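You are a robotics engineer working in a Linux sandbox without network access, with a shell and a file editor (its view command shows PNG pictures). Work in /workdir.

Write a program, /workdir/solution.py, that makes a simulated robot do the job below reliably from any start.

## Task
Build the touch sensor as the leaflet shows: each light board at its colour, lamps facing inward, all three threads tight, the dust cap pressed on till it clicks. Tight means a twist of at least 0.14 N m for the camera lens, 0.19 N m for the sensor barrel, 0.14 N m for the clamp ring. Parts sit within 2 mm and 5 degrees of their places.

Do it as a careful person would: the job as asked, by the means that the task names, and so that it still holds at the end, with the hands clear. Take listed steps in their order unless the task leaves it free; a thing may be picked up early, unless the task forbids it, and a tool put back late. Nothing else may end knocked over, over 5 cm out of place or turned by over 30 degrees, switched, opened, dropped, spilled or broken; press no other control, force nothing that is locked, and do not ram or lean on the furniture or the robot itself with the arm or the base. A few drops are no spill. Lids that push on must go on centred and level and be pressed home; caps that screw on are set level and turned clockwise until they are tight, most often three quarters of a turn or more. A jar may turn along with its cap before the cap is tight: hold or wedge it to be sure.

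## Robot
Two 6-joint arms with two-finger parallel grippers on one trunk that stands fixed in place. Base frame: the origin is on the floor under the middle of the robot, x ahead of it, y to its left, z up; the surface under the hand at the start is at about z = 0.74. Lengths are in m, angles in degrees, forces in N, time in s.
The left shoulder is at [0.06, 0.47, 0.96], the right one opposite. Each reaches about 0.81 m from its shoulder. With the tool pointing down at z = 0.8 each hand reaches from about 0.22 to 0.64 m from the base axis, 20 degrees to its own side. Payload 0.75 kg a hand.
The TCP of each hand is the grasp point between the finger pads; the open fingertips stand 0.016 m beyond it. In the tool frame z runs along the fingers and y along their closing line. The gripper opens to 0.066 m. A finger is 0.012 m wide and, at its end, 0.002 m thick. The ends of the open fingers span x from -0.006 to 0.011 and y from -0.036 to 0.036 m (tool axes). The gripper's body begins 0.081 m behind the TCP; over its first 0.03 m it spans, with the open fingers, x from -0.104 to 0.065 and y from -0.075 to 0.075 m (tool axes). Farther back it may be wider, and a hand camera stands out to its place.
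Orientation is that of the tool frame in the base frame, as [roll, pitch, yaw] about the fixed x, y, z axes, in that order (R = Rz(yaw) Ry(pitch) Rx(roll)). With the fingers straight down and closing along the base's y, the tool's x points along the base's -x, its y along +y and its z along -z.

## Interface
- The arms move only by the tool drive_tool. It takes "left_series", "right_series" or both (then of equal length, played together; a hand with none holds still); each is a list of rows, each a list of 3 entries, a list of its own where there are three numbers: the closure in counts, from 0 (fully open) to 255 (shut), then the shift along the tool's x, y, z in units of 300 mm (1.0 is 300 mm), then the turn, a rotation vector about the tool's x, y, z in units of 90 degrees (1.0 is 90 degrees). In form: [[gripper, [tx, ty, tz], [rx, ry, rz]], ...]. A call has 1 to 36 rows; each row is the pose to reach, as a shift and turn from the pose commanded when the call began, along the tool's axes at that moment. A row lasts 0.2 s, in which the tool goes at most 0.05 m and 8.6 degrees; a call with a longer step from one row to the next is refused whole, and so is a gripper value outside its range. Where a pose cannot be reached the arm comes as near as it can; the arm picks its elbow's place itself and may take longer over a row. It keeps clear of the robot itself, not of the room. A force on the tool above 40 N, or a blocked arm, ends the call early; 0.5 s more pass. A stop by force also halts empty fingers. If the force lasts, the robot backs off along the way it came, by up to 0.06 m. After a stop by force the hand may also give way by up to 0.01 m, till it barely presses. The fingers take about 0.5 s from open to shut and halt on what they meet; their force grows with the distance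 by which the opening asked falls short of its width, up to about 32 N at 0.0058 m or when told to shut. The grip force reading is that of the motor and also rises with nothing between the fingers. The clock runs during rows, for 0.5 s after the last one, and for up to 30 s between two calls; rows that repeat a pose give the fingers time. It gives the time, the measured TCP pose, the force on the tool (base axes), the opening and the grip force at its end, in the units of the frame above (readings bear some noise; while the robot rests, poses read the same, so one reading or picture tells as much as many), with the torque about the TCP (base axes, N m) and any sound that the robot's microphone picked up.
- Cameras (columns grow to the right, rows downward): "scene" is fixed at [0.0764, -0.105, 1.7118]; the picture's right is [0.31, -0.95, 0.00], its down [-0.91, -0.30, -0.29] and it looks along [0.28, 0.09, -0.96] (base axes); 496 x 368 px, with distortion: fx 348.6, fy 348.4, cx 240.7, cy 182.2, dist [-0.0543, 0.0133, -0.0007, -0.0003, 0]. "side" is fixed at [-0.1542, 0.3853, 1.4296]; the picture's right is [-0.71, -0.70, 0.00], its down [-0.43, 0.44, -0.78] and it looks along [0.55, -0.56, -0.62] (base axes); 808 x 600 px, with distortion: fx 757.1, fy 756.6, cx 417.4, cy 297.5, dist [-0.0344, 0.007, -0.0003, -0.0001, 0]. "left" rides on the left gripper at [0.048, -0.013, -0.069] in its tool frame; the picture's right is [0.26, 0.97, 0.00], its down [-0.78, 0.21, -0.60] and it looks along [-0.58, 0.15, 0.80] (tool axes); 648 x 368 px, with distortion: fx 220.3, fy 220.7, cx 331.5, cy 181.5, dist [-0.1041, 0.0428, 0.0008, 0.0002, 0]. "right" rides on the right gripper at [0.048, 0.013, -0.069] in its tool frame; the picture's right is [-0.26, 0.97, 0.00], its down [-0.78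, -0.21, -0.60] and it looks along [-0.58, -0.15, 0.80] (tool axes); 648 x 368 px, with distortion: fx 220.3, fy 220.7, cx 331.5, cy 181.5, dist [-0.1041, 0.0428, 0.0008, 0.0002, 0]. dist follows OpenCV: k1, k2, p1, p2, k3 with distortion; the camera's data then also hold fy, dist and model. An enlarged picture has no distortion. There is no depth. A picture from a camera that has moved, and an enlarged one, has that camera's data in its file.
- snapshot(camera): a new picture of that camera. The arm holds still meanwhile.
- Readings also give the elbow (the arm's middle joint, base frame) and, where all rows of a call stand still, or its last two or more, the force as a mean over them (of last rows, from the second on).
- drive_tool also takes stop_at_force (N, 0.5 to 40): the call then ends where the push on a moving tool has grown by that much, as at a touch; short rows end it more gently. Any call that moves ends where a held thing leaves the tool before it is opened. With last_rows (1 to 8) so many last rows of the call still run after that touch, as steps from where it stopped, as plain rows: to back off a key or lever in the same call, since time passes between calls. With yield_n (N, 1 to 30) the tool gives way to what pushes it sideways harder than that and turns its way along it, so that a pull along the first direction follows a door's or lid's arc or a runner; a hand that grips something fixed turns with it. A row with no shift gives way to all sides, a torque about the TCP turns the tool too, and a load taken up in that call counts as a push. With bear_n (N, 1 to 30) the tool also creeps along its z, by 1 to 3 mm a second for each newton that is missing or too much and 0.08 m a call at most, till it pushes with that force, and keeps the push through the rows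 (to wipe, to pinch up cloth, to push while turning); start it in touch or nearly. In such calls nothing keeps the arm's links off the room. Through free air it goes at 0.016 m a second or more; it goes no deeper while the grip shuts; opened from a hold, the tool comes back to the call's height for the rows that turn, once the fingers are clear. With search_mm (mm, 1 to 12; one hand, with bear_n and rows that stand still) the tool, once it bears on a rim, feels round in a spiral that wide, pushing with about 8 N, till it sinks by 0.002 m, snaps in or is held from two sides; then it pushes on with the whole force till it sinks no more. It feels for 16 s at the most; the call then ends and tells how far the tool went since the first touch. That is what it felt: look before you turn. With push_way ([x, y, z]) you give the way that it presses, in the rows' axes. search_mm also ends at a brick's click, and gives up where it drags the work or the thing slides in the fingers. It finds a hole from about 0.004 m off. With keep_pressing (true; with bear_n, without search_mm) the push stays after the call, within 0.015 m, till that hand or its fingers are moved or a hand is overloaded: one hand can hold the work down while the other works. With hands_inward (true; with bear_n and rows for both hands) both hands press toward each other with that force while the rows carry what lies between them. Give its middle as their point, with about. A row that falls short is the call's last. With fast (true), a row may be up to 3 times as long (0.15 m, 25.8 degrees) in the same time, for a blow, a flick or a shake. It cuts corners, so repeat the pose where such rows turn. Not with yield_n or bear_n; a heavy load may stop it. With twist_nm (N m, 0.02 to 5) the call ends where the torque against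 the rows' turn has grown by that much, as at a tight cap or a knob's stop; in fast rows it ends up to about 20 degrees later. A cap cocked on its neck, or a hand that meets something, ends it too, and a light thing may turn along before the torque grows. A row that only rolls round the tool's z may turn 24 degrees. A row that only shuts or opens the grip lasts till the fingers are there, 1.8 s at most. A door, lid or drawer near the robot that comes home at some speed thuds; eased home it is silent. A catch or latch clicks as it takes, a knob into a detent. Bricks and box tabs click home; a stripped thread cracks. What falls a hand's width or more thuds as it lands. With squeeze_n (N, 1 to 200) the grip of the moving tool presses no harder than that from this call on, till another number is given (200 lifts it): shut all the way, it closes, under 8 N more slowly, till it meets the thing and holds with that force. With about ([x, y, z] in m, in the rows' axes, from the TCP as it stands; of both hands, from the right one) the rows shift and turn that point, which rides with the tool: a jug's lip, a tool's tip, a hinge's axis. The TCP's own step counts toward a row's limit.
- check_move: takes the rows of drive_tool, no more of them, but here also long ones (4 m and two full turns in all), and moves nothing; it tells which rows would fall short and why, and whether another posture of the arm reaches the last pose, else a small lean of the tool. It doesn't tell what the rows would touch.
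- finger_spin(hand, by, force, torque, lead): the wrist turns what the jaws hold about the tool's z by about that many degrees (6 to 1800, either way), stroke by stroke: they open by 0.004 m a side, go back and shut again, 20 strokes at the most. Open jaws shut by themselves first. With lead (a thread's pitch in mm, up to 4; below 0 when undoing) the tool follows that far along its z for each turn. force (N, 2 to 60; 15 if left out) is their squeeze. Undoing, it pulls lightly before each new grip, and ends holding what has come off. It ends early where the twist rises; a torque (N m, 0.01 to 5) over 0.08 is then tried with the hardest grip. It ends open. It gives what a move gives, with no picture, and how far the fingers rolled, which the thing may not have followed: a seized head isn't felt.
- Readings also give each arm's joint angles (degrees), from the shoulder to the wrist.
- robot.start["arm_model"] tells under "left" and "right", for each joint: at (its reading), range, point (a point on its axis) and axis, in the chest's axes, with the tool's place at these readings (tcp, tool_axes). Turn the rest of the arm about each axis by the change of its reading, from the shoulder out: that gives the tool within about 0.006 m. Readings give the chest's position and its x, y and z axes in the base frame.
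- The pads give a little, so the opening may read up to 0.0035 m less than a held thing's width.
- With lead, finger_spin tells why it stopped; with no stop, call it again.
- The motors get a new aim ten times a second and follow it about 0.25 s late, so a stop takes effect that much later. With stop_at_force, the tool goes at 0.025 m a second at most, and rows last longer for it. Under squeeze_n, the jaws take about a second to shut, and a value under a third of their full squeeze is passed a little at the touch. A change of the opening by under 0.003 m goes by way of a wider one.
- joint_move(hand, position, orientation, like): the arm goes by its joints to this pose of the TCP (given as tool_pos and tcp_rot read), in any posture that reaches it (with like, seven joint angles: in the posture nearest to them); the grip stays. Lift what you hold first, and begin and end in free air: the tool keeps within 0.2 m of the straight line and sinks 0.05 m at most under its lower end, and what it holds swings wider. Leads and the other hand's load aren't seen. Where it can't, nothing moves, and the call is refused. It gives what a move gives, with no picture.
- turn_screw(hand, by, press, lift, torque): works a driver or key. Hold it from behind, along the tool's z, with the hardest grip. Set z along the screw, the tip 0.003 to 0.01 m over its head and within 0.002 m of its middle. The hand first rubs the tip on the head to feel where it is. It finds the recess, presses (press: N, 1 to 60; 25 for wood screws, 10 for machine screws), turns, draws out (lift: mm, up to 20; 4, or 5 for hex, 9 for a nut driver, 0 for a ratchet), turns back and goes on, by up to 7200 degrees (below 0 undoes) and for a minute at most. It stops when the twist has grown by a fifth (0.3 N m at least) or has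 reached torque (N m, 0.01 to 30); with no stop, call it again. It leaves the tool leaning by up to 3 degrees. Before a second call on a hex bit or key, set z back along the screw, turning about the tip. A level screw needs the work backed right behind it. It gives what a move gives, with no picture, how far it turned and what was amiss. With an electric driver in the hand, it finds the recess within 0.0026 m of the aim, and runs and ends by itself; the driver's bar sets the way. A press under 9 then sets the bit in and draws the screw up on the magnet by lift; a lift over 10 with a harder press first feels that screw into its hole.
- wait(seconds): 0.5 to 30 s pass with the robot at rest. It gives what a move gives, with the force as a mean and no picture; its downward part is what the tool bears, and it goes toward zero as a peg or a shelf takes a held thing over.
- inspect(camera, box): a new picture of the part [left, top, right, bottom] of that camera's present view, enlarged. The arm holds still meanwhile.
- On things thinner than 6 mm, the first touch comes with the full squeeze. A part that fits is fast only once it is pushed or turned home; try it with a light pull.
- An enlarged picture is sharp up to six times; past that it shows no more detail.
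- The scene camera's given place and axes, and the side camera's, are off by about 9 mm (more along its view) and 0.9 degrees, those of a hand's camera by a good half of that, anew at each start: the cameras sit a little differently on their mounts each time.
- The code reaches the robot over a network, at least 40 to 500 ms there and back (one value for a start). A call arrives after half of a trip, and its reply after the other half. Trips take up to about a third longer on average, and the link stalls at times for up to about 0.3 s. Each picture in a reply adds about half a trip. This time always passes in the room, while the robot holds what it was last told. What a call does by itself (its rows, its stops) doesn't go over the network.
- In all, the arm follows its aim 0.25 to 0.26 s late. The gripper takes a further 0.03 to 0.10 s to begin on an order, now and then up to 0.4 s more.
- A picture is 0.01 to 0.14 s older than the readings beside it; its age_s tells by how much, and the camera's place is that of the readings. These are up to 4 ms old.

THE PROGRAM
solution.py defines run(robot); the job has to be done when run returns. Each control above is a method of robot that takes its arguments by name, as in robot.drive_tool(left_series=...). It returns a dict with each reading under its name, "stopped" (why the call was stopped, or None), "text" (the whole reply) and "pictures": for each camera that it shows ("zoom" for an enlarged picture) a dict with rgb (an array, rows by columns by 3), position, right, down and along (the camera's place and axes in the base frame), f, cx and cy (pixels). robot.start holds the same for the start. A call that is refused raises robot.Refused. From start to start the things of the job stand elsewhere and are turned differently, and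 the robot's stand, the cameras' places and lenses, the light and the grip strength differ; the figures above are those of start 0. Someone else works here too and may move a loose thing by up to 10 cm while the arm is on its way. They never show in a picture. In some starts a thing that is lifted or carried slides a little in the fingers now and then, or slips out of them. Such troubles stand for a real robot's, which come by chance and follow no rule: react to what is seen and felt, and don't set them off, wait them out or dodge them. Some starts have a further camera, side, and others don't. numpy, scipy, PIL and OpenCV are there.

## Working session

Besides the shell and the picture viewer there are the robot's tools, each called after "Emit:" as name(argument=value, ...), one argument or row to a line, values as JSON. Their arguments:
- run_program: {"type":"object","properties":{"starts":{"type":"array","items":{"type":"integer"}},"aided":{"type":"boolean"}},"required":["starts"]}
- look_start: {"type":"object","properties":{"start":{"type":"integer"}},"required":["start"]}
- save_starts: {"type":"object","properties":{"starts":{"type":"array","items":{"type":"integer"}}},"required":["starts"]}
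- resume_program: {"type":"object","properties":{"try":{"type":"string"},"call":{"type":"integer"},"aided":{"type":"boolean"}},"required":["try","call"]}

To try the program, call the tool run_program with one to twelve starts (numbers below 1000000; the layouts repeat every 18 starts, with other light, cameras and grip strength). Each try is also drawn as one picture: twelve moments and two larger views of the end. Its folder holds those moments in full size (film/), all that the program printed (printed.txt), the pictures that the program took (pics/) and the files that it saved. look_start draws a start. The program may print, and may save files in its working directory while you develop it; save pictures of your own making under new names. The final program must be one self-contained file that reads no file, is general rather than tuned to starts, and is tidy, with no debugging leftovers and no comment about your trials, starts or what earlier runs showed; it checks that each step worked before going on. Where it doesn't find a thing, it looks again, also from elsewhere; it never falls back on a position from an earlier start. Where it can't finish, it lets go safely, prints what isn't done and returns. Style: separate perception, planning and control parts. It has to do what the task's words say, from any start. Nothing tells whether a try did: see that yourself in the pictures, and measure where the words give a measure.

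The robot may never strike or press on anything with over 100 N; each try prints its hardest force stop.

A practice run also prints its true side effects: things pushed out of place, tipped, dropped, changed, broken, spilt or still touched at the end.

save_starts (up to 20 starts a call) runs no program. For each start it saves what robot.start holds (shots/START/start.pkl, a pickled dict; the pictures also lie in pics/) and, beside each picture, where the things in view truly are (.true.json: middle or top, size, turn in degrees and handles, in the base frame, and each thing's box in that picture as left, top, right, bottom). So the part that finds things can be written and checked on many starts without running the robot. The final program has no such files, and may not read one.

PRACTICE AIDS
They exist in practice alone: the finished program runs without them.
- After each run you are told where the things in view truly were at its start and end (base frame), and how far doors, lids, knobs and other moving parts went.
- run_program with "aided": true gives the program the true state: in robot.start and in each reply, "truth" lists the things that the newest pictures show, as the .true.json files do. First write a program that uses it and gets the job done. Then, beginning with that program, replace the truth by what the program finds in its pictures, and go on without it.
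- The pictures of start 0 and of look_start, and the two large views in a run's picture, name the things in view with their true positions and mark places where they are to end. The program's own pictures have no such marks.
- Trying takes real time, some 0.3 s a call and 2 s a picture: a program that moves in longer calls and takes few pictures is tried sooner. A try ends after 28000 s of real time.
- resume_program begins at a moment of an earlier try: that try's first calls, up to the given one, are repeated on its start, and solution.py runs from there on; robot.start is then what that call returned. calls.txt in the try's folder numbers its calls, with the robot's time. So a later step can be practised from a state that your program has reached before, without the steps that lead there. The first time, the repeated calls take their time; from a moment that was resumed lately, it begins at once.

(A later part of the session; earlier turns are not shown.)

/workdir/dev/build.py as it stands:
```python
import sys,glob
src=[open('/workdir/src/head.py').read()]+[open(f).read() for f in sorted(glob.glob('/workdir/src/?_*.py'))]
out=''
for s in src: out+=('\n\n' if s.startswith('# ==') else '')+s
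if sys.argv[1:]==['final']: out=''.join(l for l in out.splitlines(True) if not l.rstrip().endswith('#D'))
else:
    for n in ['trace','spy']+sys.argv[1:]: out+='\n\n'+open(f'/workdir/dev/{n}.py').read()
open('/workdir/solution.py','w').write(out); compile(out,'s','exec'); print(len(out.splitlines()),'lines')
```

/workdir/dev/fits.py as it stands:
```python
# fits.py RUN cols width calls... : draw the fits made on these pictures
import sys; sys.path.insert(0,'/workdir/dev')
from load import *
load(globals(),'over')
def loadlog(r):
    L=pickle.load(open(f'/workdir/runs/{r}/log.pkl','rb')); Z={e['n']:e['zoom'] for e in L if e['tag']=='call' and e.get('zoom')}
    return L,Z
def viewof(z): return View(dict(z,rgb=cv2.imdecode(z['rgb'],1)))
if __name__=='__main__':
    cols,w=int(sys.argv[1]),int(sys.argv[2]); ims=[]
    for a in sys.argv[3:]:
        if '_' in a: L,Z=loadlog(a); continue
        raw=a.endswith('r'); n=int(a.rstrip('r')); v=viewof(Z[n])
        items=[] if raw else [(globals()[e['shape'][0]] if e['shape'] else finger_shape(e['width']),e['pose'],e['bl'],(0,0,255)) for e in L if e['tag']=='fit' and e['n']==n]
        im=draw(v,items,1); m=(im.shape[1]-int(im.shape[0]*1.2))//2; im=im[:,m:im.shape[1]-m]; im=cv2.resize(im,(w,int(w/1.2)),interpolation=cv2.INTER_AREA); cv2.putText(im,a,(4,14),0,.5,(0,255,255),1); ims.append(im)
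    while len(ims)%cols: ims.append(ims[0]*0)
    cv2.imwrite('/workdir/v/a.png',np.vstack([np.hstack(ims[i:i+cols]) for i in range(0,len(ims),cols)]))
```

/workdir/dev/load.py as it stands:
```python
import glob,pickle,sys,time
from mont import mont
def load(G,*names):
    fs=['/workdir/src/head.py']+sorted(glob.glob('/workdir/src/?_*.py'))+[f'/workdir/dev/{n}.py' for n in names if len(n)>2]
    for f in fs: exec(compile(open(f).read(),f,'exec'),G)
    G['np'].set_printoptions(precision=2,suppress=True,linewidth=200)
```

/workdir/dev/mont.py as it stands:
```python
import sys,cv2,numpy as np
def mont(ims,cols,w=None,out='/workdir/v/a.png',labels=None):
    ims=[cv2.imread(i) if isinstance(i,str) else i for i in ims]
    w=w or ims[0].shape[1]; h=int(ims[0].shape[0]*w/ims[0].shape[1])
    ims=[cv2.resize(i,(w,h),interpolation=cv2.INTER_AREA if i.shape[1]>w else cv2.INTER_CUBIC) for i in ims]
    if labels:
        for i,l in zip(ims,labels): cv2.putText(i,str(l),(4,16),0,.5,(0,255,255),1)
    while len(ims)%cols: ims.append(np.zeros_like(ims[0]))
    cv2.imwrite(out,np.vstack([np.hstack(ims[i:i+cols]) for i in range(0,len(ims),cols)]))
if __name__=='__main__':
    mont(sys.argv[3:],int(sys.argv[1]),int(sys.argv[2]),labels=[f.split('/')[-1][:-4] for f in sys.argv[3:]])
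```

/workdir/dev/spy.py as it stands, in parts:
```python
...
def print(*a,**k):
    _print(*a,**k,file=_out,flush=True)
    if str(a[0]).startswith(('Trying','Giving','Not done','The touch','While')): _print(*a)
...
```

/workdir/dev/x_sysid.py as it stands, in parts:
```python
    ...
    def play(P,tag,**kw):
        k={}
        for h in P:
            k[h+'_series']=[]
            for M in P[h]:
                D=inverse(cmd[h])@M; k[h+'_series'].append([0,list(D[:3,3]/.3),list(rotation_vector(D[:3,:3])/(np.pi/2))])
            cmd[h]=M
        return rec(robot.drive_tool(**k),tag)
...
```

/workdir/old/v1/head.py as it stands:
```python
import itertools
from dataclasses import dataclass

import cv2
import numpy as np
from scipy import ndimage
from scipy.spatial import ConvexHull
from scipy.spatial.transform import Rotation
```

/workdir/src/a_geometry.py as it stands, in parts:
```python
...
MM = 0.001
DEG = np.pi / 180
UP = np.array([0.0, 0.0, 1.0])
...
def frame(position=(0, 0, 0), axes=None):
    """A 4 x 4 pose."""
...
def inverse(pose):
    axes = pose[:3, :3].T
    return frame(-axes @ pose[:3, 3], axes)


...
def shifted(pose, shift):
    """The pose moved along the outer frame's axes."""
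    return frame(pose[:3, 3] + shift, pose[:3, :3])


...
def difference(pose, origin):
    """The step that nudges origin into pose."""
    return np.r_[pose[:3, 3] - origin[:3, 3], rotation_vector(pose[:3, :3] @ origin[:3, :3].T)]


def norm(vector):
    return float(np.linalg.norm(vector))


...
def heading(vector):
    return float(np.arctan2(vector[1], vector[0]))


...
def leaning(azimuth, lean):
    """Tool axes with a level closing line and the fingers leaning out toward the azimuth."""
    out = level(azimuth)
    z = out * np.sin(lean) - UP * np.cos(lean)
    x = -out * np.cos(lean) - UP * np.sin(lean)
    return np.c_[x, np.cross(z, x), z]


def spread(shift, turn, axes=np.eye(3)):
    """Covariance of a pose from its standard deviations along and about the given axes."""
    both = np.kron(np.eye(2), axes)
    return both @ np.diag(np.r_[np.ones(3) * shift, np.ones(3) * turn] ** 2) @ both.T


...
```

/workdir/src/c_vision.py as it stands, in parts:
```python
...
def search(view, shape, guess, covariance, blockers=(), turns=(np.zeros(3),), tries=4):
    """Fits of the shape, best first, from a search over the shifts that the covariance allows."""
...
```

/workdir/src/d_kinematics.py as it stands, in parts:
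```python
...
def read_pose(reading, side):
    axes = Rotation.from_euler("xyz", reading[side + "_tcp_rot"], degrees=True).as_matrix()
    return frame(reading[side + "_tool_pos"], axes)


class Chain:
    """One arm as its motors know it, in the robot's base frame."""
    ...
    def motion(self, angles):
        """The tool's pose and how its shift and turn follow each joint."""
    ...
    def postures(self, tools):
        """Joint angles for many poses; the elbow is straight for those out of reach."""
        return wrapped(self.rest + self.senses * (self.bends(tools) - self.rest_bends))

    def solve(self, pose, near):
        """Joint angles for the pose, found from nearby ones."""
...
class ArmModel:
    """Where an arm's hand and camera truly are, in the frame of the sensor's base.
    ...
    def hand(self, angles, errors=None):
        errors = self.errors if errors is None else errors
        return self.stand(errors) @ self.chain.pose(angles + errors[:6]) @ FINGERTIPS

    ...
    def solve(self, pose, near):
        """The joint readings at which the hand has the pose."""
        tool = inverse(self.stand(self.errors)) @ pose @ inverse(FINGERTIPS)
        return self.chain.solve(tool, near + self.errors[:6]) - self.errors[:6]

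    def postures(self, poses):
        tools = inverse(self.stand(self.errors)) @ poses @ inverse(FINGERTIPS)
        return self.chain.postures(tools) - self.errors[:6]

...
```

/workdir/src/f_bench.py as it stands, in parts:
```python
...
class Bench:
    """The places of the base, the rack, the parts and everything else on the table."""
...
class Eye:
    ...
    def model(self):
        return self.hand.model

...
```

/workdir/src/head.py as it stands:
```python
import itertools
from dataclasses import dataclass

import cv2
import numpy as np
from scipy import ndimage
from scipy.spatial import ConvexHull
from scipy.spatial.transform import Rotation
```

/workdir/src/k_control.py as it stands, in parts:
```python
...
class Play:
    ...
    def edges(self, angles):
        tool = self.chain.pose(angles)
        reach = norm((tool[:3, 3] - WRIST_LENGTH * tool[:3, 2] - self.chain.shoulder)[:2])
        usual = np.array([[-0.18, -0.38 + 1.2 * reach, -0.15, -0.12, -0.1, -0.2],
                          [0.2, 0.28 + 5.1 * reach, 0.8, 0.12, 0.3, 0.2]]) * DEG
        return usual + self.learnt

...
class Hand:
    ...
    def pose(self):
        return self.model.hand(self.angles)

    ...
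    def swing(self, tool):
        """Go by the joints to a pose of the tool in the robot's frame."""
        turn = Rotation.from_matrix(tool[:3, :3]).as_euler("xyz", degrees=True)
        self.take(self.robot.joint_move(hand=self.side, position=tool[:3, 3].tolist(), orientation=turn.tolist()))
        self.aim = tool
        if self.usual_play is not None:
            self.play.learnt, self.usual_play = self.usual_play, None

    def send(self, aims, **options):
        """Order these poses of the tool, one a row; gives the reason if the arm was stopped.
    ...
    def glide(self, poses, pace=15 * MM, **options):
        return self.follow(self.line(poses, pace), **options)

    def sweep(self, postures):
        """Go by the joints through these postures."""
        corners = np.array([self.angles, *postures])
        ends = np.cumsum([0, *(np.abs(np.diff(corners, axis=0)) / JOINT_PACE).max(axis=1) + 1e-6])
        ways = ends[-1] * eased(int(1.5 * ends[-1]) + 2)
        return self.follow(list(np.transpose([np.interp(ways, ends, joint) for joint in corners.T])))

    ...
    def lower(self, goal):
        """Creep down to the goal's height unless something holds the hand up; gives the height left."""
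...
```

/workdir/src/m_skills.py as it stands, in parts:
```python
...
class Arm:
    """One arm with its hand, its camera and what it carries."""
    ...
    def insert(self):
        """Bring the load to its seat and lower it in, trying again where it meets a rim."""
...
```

```bash
cd /workdir; cat > dev/x_line.py <<'E'
def go(robot):
    rng=np.random.default_rng(1); R={}
    for side in('left','right'): 
        a=Arm(robot,side,Bench()); a.hand.swing(a.parking); R[side]=a
    res={}
    for side,a in R.items():
        h=a.hand; h.model=ArmModel(h.chain,robot.start,inverse(frame((.48,0,.76))))
        az0=heading(-h.model.shoulder)
        def nudge(goal,freeze,keep):
            here=h.pose; d=difference(goal,here); J=h.chain.motion(h.angles)[1]
            W=np.r_[[1/(.1*MM)]*3,[1/(.5*DEG)]*3]; free=np.ones(6,bool); free[list(freeze)]=False
            step=np.zeros(6); step[free]=np.linalg.lstsq(J[:,free]*W[:,None],d*W,rcond=None)[0]
            lo,hi=h.play.edges(h.angles); lag=h.lag; edge=np.where(step>0,lo,hi)
            if keep: edge=np.where(np.abs(lag-edge)<.4*(hi-lo),lag,edge)
            mid=(lo+hi)/2; rest=np.where(free,lag,mid)
            wanted=rest+(edge-rest)*np.minimum(np.abs(step)/(.06*DEG),1)
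            n=int(norm(d[:3])/(1.2*MM))+2
            h.send([h.chain.pose(h.angles+step*s-wanted) for s in np.linspace(0,1,n+1)])
        for trial in range(7):
          for S in range(5):
            goal=frame(np.r_[rng.uniform(-.03,.03,2),.05],leaning(az0+rng.uniform(-35,35)*DEG,rng.uniform(20,45)*DEG))
            up=lambda z: shifted(goal,UP*z*MM)
            h.sweep([h.model.solve(up(40),h.model.postures(up(40)[None])[0]),h.model.solve(up(18),h.model.postures(up(18)[None])[0])])
            h.glide([up(7),up(2.5)],pace=3*MM)
            err=lambda: difference(h.pose,goal)/MM
            e0=err(); k=0
            while S and k<4 and norm(err()[:2])>.7:
                k+=1; g=up(err()[2]-.4)
                if S==1: h.glide([g],pace=1.2*MM)
                if S==2: nudge(g,[2],False)
                if S==3: nudge(g,[2],True)
                if S==4: nudge(g,[],True)
            e1=err()
            if S<2: h.lower(up(min(e1[2],2.5)-3))
            else: nudge(up(e1[2]-3),[2] if S<4 else [],S>2)
            e2=err(); res.setdefault(S,[]).append([norm(e0[:2]),k,norm(e1[:2]),norm(e2[:2]),e2[2]-e1[2],norm(e2[3:])*MM/DEG])
        h.swing(a.parking)
    for S,r in res.items(): _print(S,np.mean(r,axis=0),np.std(r,axis=0)[4].round(2),np.sort(np.array(r)[:,3])[-3:])
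E
python3 dev/build.py x_line
```

```text
2123 lines
```

Emit:
run_program(
  starts=[8,3],
  aided=true,
)

```text
start 8: the program ran to its end; ended at 732 s after 363 calls; force stops 0; side effects: none; picture: runs/032_start8/film.png
truly, at the start (base frame, m): camera module middle [0.35, -0.057, 0.751], turned 165.0 degrees; diffuser ring middle [0.586, -0.026, 0.746], turned 165.0 degrees; red light board middle [0.392, 0.102, 0.76], turned -90.0 degrees; green light board middle [0.392, 0.198, 0.76], turned -90.0 degrees; blue light board middle [0.392, 0.15, 0.76], turned -90.0 degrees; clear window middle [0.383, 0.044, 0.746], turned -87.0 degrees; gel dome middle [0.369, -0.238, 0.749], turned 180.0 degrees; camera lens middle [0.474, -0.229, 0.746], turned -177.0 degrees; sensor barrel middle [0.406, -0.152, 0.761], turned -76.0 degrees; clamp ring middle [0.55, 0.099, 0.749], turned -60.0 degrees; dust cap middle [0.521, -0.161, 0.749], turned 170.0 degrees; tennis ball middle [0.573, 0.255, 0.777], turned -90.0 degrees; orange plug middle [0.494, 0.358, 0.746], turned -90.0 degrees; orange lead middle [0.396, 0.4, 0.743]; orange plug middle [0.494, 0.442, 0.746], turned -90.0 degrees
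truly, at the end (base frame, m): camera module middle [0.35, -0.057, 0.751], turned 165.0 degrees; diffuser ring middle [0.586, -0.026, 0.746], turned 165.0 degrees; red light board middle [0.392, 0.102, 0.76], turned -90.0 degrees; green light board middle [0.392, 0.198, 0.76], turned -90.0 degrees; blue light board middle [0.392, 0.15, 0.76], turned -90.0 degrees; clear window middle [0.383, 0.044, 0.746], turned -87.0 degrees; gel dome middle [0.369, -0.238, 0.749], turned 180.0 degrees; camera lens middle [0.474, -0.229, 0.746], turned -177.0 degrees; sensor barrel middle [0.406, -0.152, 0.761], turned -76.0 degrees; clamp ring middle [0.55, 0.099, 0.749], turned -60.0 degrees; dust cap middle [0.521, -0.161, 0.749], turned 170.0 degrees; green lead middle [0.396, 0.543, 0.743]; green plug middle [0.495, 0.585, 0.747], turned -90.0 degrees; white plug middle [0.494, 0.645, 0.746], turned -90.0 degrees; green plug middle [0.495, 0.501, 0.747], turned -90.0 degrees; orange lead middle [0.396, 0.4, 0.743]
0 [ 1.29  0.    1.29  1.7  -4.14  0.43] 1.54 [2.3  2.71 3.36]
1 [ 1.85  2.36  0.6   1.3  -2.98  0.41] 1.69 [1.59 1.8  2.85]
2 [ 1.44  2.43  0.7   0.97 -4.16  0.38] 1.69 [1.61 1.7  2.05]
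3 [ 1.21  2.07  0.55  1.06 -1.84  0.34] 1.63 [1.86 1.87 1.9 ]
4 [ 1.11  2.64  0.94  1.65 -2.55  0.32] 2.28 [1.93 2.21 3.87]
real 559 s, cpu 3 s, sim 732 s, 363 calls

start 3: the program ran to its end; ended at 768 s after 348 calls; force stops 0; side effects: none; picture: runs/032_start3/film.png
truly, at the start (base frame, m): camera module middle [0.312, 0.018, 0.751], turned -84.0 degrees; diffuser ring middle [0.509, -0.05, 0.746], turned -82.0 degrees; red light board middle [0.342, 0.102, 0.76], turned -90.0 degrees; green light board middle [0.342, 0.198, 0.76], turned -90.0 degrees; blue light board middle [0.342, 0.15, 0.76], turned -90.0 degrees; clear window middle [0.437, -0.136, 0.746], turned -98.0 degrees; gel dome middle [0.522, -0.202, 0.749], turned -61.0 degrees; camera lens middle [0.283, -0.085, 0.746], turned 77.0 degrees; sensor barrel middle [0.456, 0.158, 0.761], turned 99.0 degrees; clamp ring middle [0.304, -0.229, 0.749], turned 3.0 degrees; dust cap middle [0.445, -0.211, 0.749], turned -176.0 degrees; tennis ball middle [0.523, 0.255, 0.777], turned -90.0 degrees; orange plug middle [0.444, 0.358, 0.746], turned -90.0 degrees; orange lead middle [0.346, 0.4, 0.743]; orange plug middle [0.444, 0.442, 0.746], turned -90.0 degrees; green plug middle [0.445, 0.501, 0.747], turned -90.0 degrees
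truly, at the end (base frame, m): camera module middle [0.312, 0.018, 0.751], turned -84.0 degrees; diffuser ring middle [0.509, -0.05, 0.746], turned -82.0 degrees; red light board middle [0.342, 0.102, 0.76], turned -90.0 degrees; green light board middle [0.342, 0.198, 0.76], turned -90.0 degrees; blue light board middle [0.342, 0.15, 0.76], turned -90.0 degrees; clear window middle [0.437, -0.136, 0.746], turned -98.0 degrees; gel dome middle [0.522, -0.202, 0.749], turned -61.0 degrees; camera lens middle [0.283, -0.085, 0.746], turned 77.0 degrees; sensor barrel middle [0.456, 0.158, 0.761], turned 99.0 degrees; clamp ring middle [0.304, -0.229, 0.749], turned 3.0 degrees; dust cap middle [0.445, -0.211, 0.749], turned -176.0 degrees; green lead middle [0.346, 0.543, 0.743]; green plug middle [0.445, 0.585, 0.747], turned -90.0 degrees; white plug middle [0.444, 0.645, 0.746], turned -90.0 degrees; green plug middle [0.445, 0.501, 0.747], turned -90.0 degrees; orange lead middle [0.346, 0.4, 0.743]
0 [ 1.22  0.    1.22  1.67 -3.9   0.36] 1.24 [2.1  2.68 2.74]
1 [ 1.52  2.    0.51  0.68 -3.13  0.35] 1.7 [1.24 1.28 1.83]
2 [ 1.36  1.86  0.53  0.99 -3.51  0.3 ] 1.56 [1.45 1.59 1.82]
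3 [ 1.42  2.43  0.62  0.97 -2.42  0.33] 1.28 [1.48 1.67 2.12]
4 [ 1.34  2.07  0.55  0.86 -3.58  0.31] 1.91 [1.64 1.94 2.66]
real 567 s, cpu 3 s, sim 767 s, 348 calls
```

```bash
cd /workdir; sed -n 68,97p runs/031_start8/out.txt | cut -c1-130; echo; sed -n 523,533p runs/031_start8/out.txt | cut -c1-160; sed -n 287,297p runs/031_start9/out.txt | cut -c1-160; python3 - <<'E'
import pickle
for r in('031_start8','031_start9','031_start3'):
    L=pickle.load(open(f'/workdir/runs/{r}/log.pkl','rb'))
    print(r,[(e['n'],[l for l in e['r']['text'].split('\n') if 'heard' in l]) for e in L if e['tag']=='call' and 'heard' in e['r'].get('text','')])
print([k for k in L[20]['r']]); print([ (e['r'].keys()) for e in L if e['tag']=='call' and 'heard' in e['r'].get('text','')][:1])
E
```

```text
SCREW camera lens right lean 40 sweep 105 t 200
  travel#99 right [-0.5 -0.8 -1.3][-0.2 -0.2 -0.2] [ 35.2  57.5  51.4  45.6  58.3 -86.1]
   see#100 base 0.86 250 [0.1 0.  0.2][-0.1 -0.1 -0.1]
   stroke#106 135 twist 0.15 lag5 -0.0 w 15.1 [-0.9 -0.  -2.6][ 0.1  0.1 -0. ] 
   regrip [ 0.7 -0.7  0.5][-0.2 -0.2  0.3]
   stroke#112 240 twist 0.12 lag5 -0.4 w 15.1 [0.7 0.6 0.5][ 0.1 -0.   0. ] 
   regrip [0.9 0.1 0.6][-0.1 -0.3  0.4]
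   stroke#118 345 twist 0.13 lag5 0.2 w 15.1 [ 0.4 -0.1 -0.1][ 0.4 -0.1 -0. ] 
   regrip [ 0.3 -0.8  0.3][-0.4 -0.2  0.2]
   stroke#124 450 twist 0.11 lag5 0.1 w 15.1 [0.7 0.4 1.1][ 0.2 -0.3 -0. ] 
   regrip [0.5 0.4 0.2][ 0.  -0.5  0.5]
   stroke#131 555 twist 0.12 lag5 -0.1 w 15.1 [0.6 0.2 0.2][ 0.3 -0.1 -0.2] 
   regrip [ 0.4 -1.3  0.7][-0.3 -0.1  0.3]
   stroke#137 660 twist 0.14 lag5 -0.2 w 15.1 [ 0.3 -0.   0.8][ 0.2 -0.   0.1] 
   regrip [ 0.4 -0.2  0.4][-0.1  0.1  0.1]
   stroke#143 765 twist 0.16 lag5 -0.4 w 15.1 [-0.1  0.2 -0.5][ 0.3  0.2 -0.1] 
   regrip [ 0.3 -0.7 -1.4][-0.2  0.2  0.1]
   stroke#149 870 twist 0.07 lag5 -0.3 w 15.1 [-0.5  0.3 -1.5][0.1 0.2 0. ] 
   regrip [ 0.7 -0.3 -0.6][-0.1 -0.   0.4]
   stroke#155 975 twist 0.11 lag5 -0.1 w 15.1 [ 0.3  0.  -0.5][ 0.3  0.  -0.3] 
   regrip [-0.5 -1.5  0.6][-0.1  0.1  0.2]
   stroke#160 1050 twist -0.11 lag5 -0.6 w 15.1 [0.9 0.7 1.4][ 0.4 -0.1  0.1] 
   stroke#161 1080 twist 0.16 lag5 -0.4 w 15.1 [0.9 0.3 1.3][ 0.3 -0.1  0. ] 
   regrip [ 0.  -0.2 -0.3][-0.1 -0.3  0.3]
   stroke#167 1155 twist -0.01 lag5 -0.3 w 15.1 [0.5 0.4 0.5][-0.  -0.2 -0.1] 
   regrip [2.4 1.6 5.5][ 0.8 -0.1  0.1]
   STOPPED stopped in row 12 (right hand): the held thing left the tool; the commanded pose is now the measured one
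   stroke#175 1205 twist -0.07 lag5 0.0 w 0.0 [7.9 2.  7.4][ 0.9 -0.9  6.9] ['stopped in row 12 (right hand): the held thing left 
Trying again: the fingers have lost the camera lens.
SCREW camera lens right lean 40 sweep 105 t 398

KEEP press dust cap call 1074
PRESS left t 2313
  travel#1075 right [-0.5  0.1  2.2][-0.1 -0.1  0.2] [-29.5 -12.4 111.1   3.4  81.2 -13. ]
  travel#1076 left [-0.   1.4 -1.7][0.1 0.2 0.1] [45.7 43.8 63.8  5.  41.2 -2.6]
   push 6 [-1.5  2.  -1.9][ 0.5 -0.  -0.4] [-0.7  1.7 12.8] ['heard: snap']
   push 10 [-1.4  1.9 -2.1][ 0.6 -0.1 -0.4] [ 14.7 -13.5  22.8] 
   STOPPED stopped in row 5 (left hand): the force on the tool passed its limit at 40 N (the readings are from after the stop); the commanded pose is now the me
   push 14 [-1.5  1.4 -1.1][ 0.3 -0.2 -0.5] [ 2.4 -1.8  2.5] ['stops so far: 1, the hardest at 40 N', 'stopped in row 5 (left hand): the force on the tool passe
   see#1086 base 0.92 27 [-0.3  0.1  0.3][-0.2  0.7 -0.5]
   see#1087 dust cap 0.82 89 [-0.  -0.2  0.2][-0.4 -0.6 -0. ]
  INSPECT dust cap [-0.1 -0.2  0.2][-0.7 -0.3 -0. ] TRUTH [498.   0.] z [71. 88.] yaw -115.0 tilt 0
KEEP press dust cap call 498
PRESS left t 1178
  travel#499 right [ 0.1 -0.6  0.1][-0.1 -0.2 -0. ] [-29.9 -15.6 114.5   0.2  80.2 -12.8]
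  travel#500 left [-0.1 -0.8 -0.8][ 0.  0. -0.] [44.7 39.2 67.9 -2.4 67.4 -0.8]
   push 6 [-0.2  0.9 -1.2][-0.1  0.  -0.2] [ 1.  -1.  16.7] ['heard: snap']
   push 10 [ 0.   1.  -1.3][-0.1  0.  -0.2] [ 11.8 -11.4  26. ] 
   STOPPED stopped in row 5 (left hand): the force on the tool passed its limit at 40 N (the readings are from after the stop); the commanded pose is now the me
   push 14 [-0.2  0.7 -0.7][-0.3 -0.1 -0.2] [ 5.6 -5.9  1.2] ['stops so far: 1, the hardest at 40 N', 'stopped in row 5 (left hand): the force on the tool passe
   see#513 base 0.86 159 [ 0.2 -0.  -0.1][-0.4 -0.4 -0. ]
   see#514 dust cap 0.84 88 [0.  0.  0.6][-0.  -0.3  0. ]
  INSPECT dust cap [ 0.  -0.   0.6][-0.3  0.1  0. ] TRUTH [448. 100.] z [71. 88.] yaw -36.0 tilt 0
031_start8 [(1080, ['heard: snap'])]
031_start9 [(507, ['heard: snap'])]
031_start3 []
['stopped', 'text', 't', 'left_tool_pos', 'left_tcp_rot', 'left_wrist_force', 'left_ft_torque', 'left_grip_width', 'left_gripper_force', 'left_joint angles', 'left_elbow', 'right_tool_pos', 'right_tcp_rot', 'right_wrist_force', 'right_ft_torque', 'right_grip_width', 'right_gripper_force', 'right_joint angles', 'right_elbow', "left joints allow a turn about the tool's z of", 'chest position', 'chest axes']
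[]
```

```bash
cd /workdir; cat > /tmp/tw.py <<'E'
import sys,re; sys.path.insert(0,'/workdir/dev')
from load import *; load(globals(),'replay')
for r in sys.argv[1:]:
    L=pickle.load(open(f'/workdir/runs/{r}/log.pkl','rb')); C={e['n']:e for e in L if e['tag']=='call'}; s0=L[0]['r']; K={h:Chain(s0,h) for h in('left','right')}
    row=[]
    for l in open(f'/workdir/runs/{r}/out.txt'):
        if l.startswith(('SCREW','PLACE')):
            if row: 
                a=np.array(row); 
                for i,nm in enumerate(['turn','A   ','B   ','tz  ']): print('  ',nm,' '.join('%4d'%round(x) for x in a[:,i]))
            row=[]
            if l.startswith('SCREW'): side=l.split()[3]; print(r,l.strip())
        m=re.match(r'\s+stroke#(\d+) (\d+)',l)
        if m:
            R=C[int(m[1])]['r']; T=read_pose(R,side); tq=np.array(R[side+'_ft_torque']); F=np.array(R[side+'_wrist_force']); z=T[:3,2]
            off=-(T[:3,:3]@np.array([3.4,0,12.5])*MM)
            row.append([int(m[2]),100*tq@z/z[2],100*(tq+np.cross(off,F))[2],100*tq[2]])
E
python3 /tmp/tw.py 031_start9 031_start3; python3 /tmp/tw.py 031_start8 | tail -15
```

```text
031_start9 SCREW camera lens left lean -0 sweep 335 t 198
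   turn  365  700 1020 1035 1110 1160 1210
   A       2    2    8    5   17   26   24
   B       6    3   12    5   23   27   25
   tz      3    1    8    4   17   25   23
031_start9 SCREW sensor barrel left lean -0 sweep 335 t 618
   turn  365  700 1020 1035 1057 1080 1095 1110
   A      -5    6    8    5    3   40   16   56
   B      -2   10   14    7    6   45   18   59
   tz     -5    7    9    5    4   39   16   57
031_start9 SCREW clamp ring left lean -0 sweep 335 t 950
   turn  365  700 1020 1035 1057 1080 1095 1110
   A       6    2    3   13    5   30   35   61
   B      11    7   10   15    8   36   39   67
   tz      8    4    5   13    4   31   36   63
031_start3 SCREW camera lens left lean 25 sweep 120 t 203
   turn  150  270  390  510  630  750  870  990 1065 1110 1160 1210
   A       3    2   11    1    5    0   12    6    1   18   11    5
   B      26   24   28   22   26   22   31   24   11   40   32  -12
   tz     20   18   22   17   20   17   26   18    9   34   27   -8
031_start3 SCREW camera lens left lean 25 sweep 120 t 418
031_start3 SCREW camera lens left lean 25 sweep 120 t 441
   turn  150  270  390  510  630  750  870  990 1065 1110 1185 1235
   A       9    7    6    8    2    9    6    2    4    3    3   -7
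   B      31   26   29   30   26   31   26   24   16   26   15  -26
   tz     26   21   23   24   21   26   20   20   14   21   13  -22
031_start3 SCREW camera lens left lean 25 sweep 120 t 648
031_start3 SCREW camera lens left lean 25 sweep 120 t 672
031_start3 SCREW camera lens left lean 25 sweep 120 t 694
031_start8 SCREW camera lens right lean 40 sweep 105 t 1021
   turn  135  240  345  450  555  660  765  870  975 1050 1080 1155 1205 1255 1305 1355 1405 1480 1510 1560 1610
   A      13   21   14   20   19   12   17   15   14   -3   13   -2   15   40   15   26   25   -4   22   30   35
   B      40   46   39   41   42   41   41   43   42   19   39   26   45   62   46   51   52   18   45   56   52
   tz     28   33   27   29   30   29   29   32   30   14   28   21   35   53   36   41   42   12   33   46   42
031_start8 SCREW sensor barrel right lean 40 sweep 105 t 1673
   turn  135  240  345  450  555  660  765  870  975 1020 1042 1065 1080 1102 1125 1140 1155 1170 1185 1200
   A      12   10   16   21   16   12   13   17   22   -8   -9   10   30   14   14   19   39   19   32   44
   B      44   37   45   42   41   46   36   45   45   19   18   44   51   50   41   57   74   58   69   61
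   tz     33   26   35   32   29   35   24   34   34   15   14   35   40   40   37   47   63   48   59   51
031_start8 SCREW clamp ring left lean 35 sweep 100 t 2068
   turn  130  230  330  430  530  630  730  830  930 1020 1042 1065 1087 1102 1118
   A       0   -6   -6   -1   -2   -7   -4   -3    1   -8  -13   10   19   25   28
   B      40   45   35   35   39   37   39   42   44   32   29   33   49   66   51
   tz     31   34   24   24   28   25   27   30   33   22   23   32   44   57   41
```

```bash
cd /workdir; cat > /tmp/ins.py <<'E'
import sys,re; sys.path.insert(0,'/workdir/dev')
from fits import *
for r in sys.argv[1:]:
    L,Z=loadlog(r); lines=open(f'/workdir/runs/{r}/out.txt').read().split('\n'); ns=[]
    for i,l in enumerate(lines):
        if 'INSPECT' in l: ns.append((int(re.match(r'\s+see#(\d+)',lines[i-1])[1]),l[l.find('TRUTH')+17:]))
    seen=set()
    for n,t in ns:
        e=[e for e in L if e['tag']=='fit' and e['n']==n][0]
        if 'cap' in e['what'] and (e['what'],t) in seen: continue
        seen.add((e['what'],t))
        v=viewof(Z[n]); sh=globals()[e['shape'][0]]; g=e['guess']
        f=search(v,sh,g,spread(.5*MM,.5*DEG),e['bl'],tries=2)[0]
        d=difference(inverse(g)@f.pose,np.eye(4)); w=difference(inverse(g)@e['pose'],np.eye(4))
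        print(n,e['what'][:9],'wide %.2f'%e['support'],(w[:3]/MM).round(1),'%.1f'%(norm(w[3:5])/DEG),'| tight %.2f %d'%(f.support,f.count),(d[:3]/MM).round(1),'%.1f'%(norm(d[3:5])/DEG),'|',t)
E
python3 /tmp/ins.py 031_start9 031_start8 031_start3 | sed 's/yaw [-0-9.]* //'
```

```text
72 camera mo wide 0.66 [-1.  -0.4  1. ] 0.6 | tight 0.59 74 [-0.7 -0.3  0.6] 0.2 |  z [18. 40.] tilt 0
93 camera le wide 0.53 [ 0.5  0.3 -0.2] 0.6 | tight 0.52 87 [ 0.5  0.3 -0.1] 0.4 |  z [39. 51.] tilt 0
154 camera le wide 0.57 [ 0.  -0.8  1.2] 3.5 | tight 0.66 74 [-0.1  0.1  0.3] 0.2 |  z [36. 48.] tilt 0
176 diffuser  wide 0.81 [-0.1  0.7  0.4] 0.1 | tight 0.79 103 [-0.1  0.7  0.4] 0.1 |  z [36. 48.] tilt 0
201 red light wide 0.85 [-0.2 -0.3  0.7] 1.1 | tight 0.77 59 [-0.4 -0.3  0.3] 0.3 |  z [18. 47.] tilt 0
224 green lig wide 0.85 [0.  0.4 0.9] 2.3 | tight 0.73 65 [-0.5  0.3  0.3] 1.0 |  z [18. 47.] tilt 2
247 blue ligh wide 0.90 [-0.3  0.4  0.9] 0.1 | tight 0.87 83 [-0.2  0.4  0.5] 0.1 |  z [18. 47.] tilt 0
269 sensor ba wide 0.84 [-0.3 -0.2 -0. ] 0.1 | tight 0.84 234 [-0.3 -0.2 -0. ] 0.1 |  z [19. 61.] tilt 0
330 sensor ba wide 0.83 [-0.4 -0.4  0.7] 0.1 | tight 0.83 234 [-0.4 -0.4  0.7] 0.1 |  z [16. 58.] tilt 0
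351 clear win wide 0.58 [2.4 2.2 0.9] 0.2 | tight 0.63 104 [0.2 0.4 0.7] 0.1 |  z [52. 64.] tilt 0
371 clear win wide 0.59 [-0.8  0.1 -0.4] 4.8 | tight 0.60 130 [ 0.2 -0.1  0.9] 0.0 |  z [52. 64.] tilt 0
391 gel dome wide 0.71 [-0.3  0.7  0.8] 0.1 | tight 0.70 91 [-0.3  0.7  0.7] 0.0 |  z [64. 83.] tilt 0
413 clamp rin wide 0.80 [0.  0.3 0.4] 0.3 | tight 0.79 135 [0.1 0.2 0.3] 0.2 |  z [55. 73.] tilt 0
475 clamp rin wide 0.79 [0.  0.1 0.4] 0.1 | tight 0.78 124 [0.  0.1 0.4] 0.1 |  z [52. 70.] tilt 0
498 dust cap wide 0.76 [0.2 0.1 0.3] 0.4 | tight 0.68 90 [0.2 0.1 0.2] 0.4 |  z [72. 89.] tilt 0
514 dust cap wide 0.84 [ 0.  -0.   0.6] 0.3 | tight 0.82 88 [ 0.  -0.   0.6] 0.3 |  z [71. 88.] tilt 0
73 camera mo wide 0.78 [-0.4  0.3  0.6] 1.0 | tight 0.75 73 [-0.1  0.3  0.4] 0.5 |  z [18. 40.] tilt 0
98 camera le wide 0.72 [0.2 0.1 0.7] 0.4 | tight 0.71 88 [0.2 0.  0.6] 0.3 |  z [39. 51.] tilt 0
578 camera le wide 0.81 [0.2 0.3 0.4] 0.5 | tight 0.79 75 [0.2 0.3 0.3] 0.4 |  z [36. 48.] tilt 0
613 diffuser  wide 0.81 [ 2.6 -0.2  1.8] 12.1 | tight 0.17 108 [1.  0.3 0.2] 0.2 |  z [34. 53.] tilt 12
633 diffuser  wide 0.84 [-1.4  0.2  0.5] 0.1 | tight 0.83 109 [-1.3  0.1  0.4] 0.2 |  z [36. 48.] tilt 0
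662 red light wide 0.97 [-0.5 -0.1  0.6] 0.6 | tight 0.79 39 [-0.4  0.2  0.3] 0.5 |  z [18. 47.] tilt 0
691 green lig wide 0.87 [0.1 0.5 0.8] 1.1 | tight 0.85 59 [0.2 0.5 0.3] 0.3 |  z [18. 47.] tilt 0
714 blue ligh wide 0.78 [2.5 0.2 0.9] 4.6 | tight 0.71 82 [-0.1  0.5  0.3] 0.7 |  z [18. 47.] tilt 0
737 blue ligh wide 0.89 [0.1 0.1 0.9] 0.5 | tight 0.86 59 [0.1 0.  0.7] 0.1 |  z [18. 47.] tilt 0
760 sensor ba wide 0.81 [-0.   0.2 -0.3] 0.1 | tight 0.80 218 [-0.   0.2 -0.3] 0.1 |  z [19. 61.] tilt 0
868 sensor ba wide 0.81 [0.3 0.3 0.2] 0.1 | tight 0.78 201 [0.3 0.3 0.2] 0.1 |  z [16. 58.] tilt 0
910 clear win wide 0.73 [-0.1  1.1  0.8] 0.1 | tight 0.72 124 [-0.1  1.   0.7] 0.2 |  z [52. 64.] tilt 180
933 gel dome wide 0.77 [ 1.8 -0.1  0.7] 0.1 | tight 0.75 92 [ 1.8 -0.1  0.7] 0.0 |  z [64. 83.] tilt 0
956 clamp rin wide 0.87 [ 0.3 -0.3  0.1] 0.1 | tight 0.88 119 [ 0.2 -0.3  0.1] 0.1 |  z [55. 73.] tilt 0
1053 clamp rin wide 0.88 [-0.1 -0.   0.5] 0.2 | tight 0.88 103 [-0.1  0.   0.4] 0.1 |  z [52. 70.] tilt 0
1074 dust cap wide 0.75 [-0.  -0.1  0.4] 0.5 | tight 0.72 90 [-0.  -0.1  0.4] 0.5 |  z [72. 89.] tilt 0
1087 dust cap wide 0.82 [-0.1 -0.2  0.2] 0.8 | tight 0.78 89 [-0.1 -0.2  0.2] 0.7 |  z [71. 88.] tilt 0
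73 camera mo wide 0.69 [-0.9 -0.5  0.4] 1.3 | tight 0.65 72 [-0.4 -0.3  0. ] 0.6 |  z [18. 40.] tilt 0
94 camera le wide 0.63 [ 0.2 -0.6 -0.2] 0.8 | tight 0.60 87 [ 0.2 -0.6 -0.2] 0.6 |  z [39. 51.] tilt 0
```

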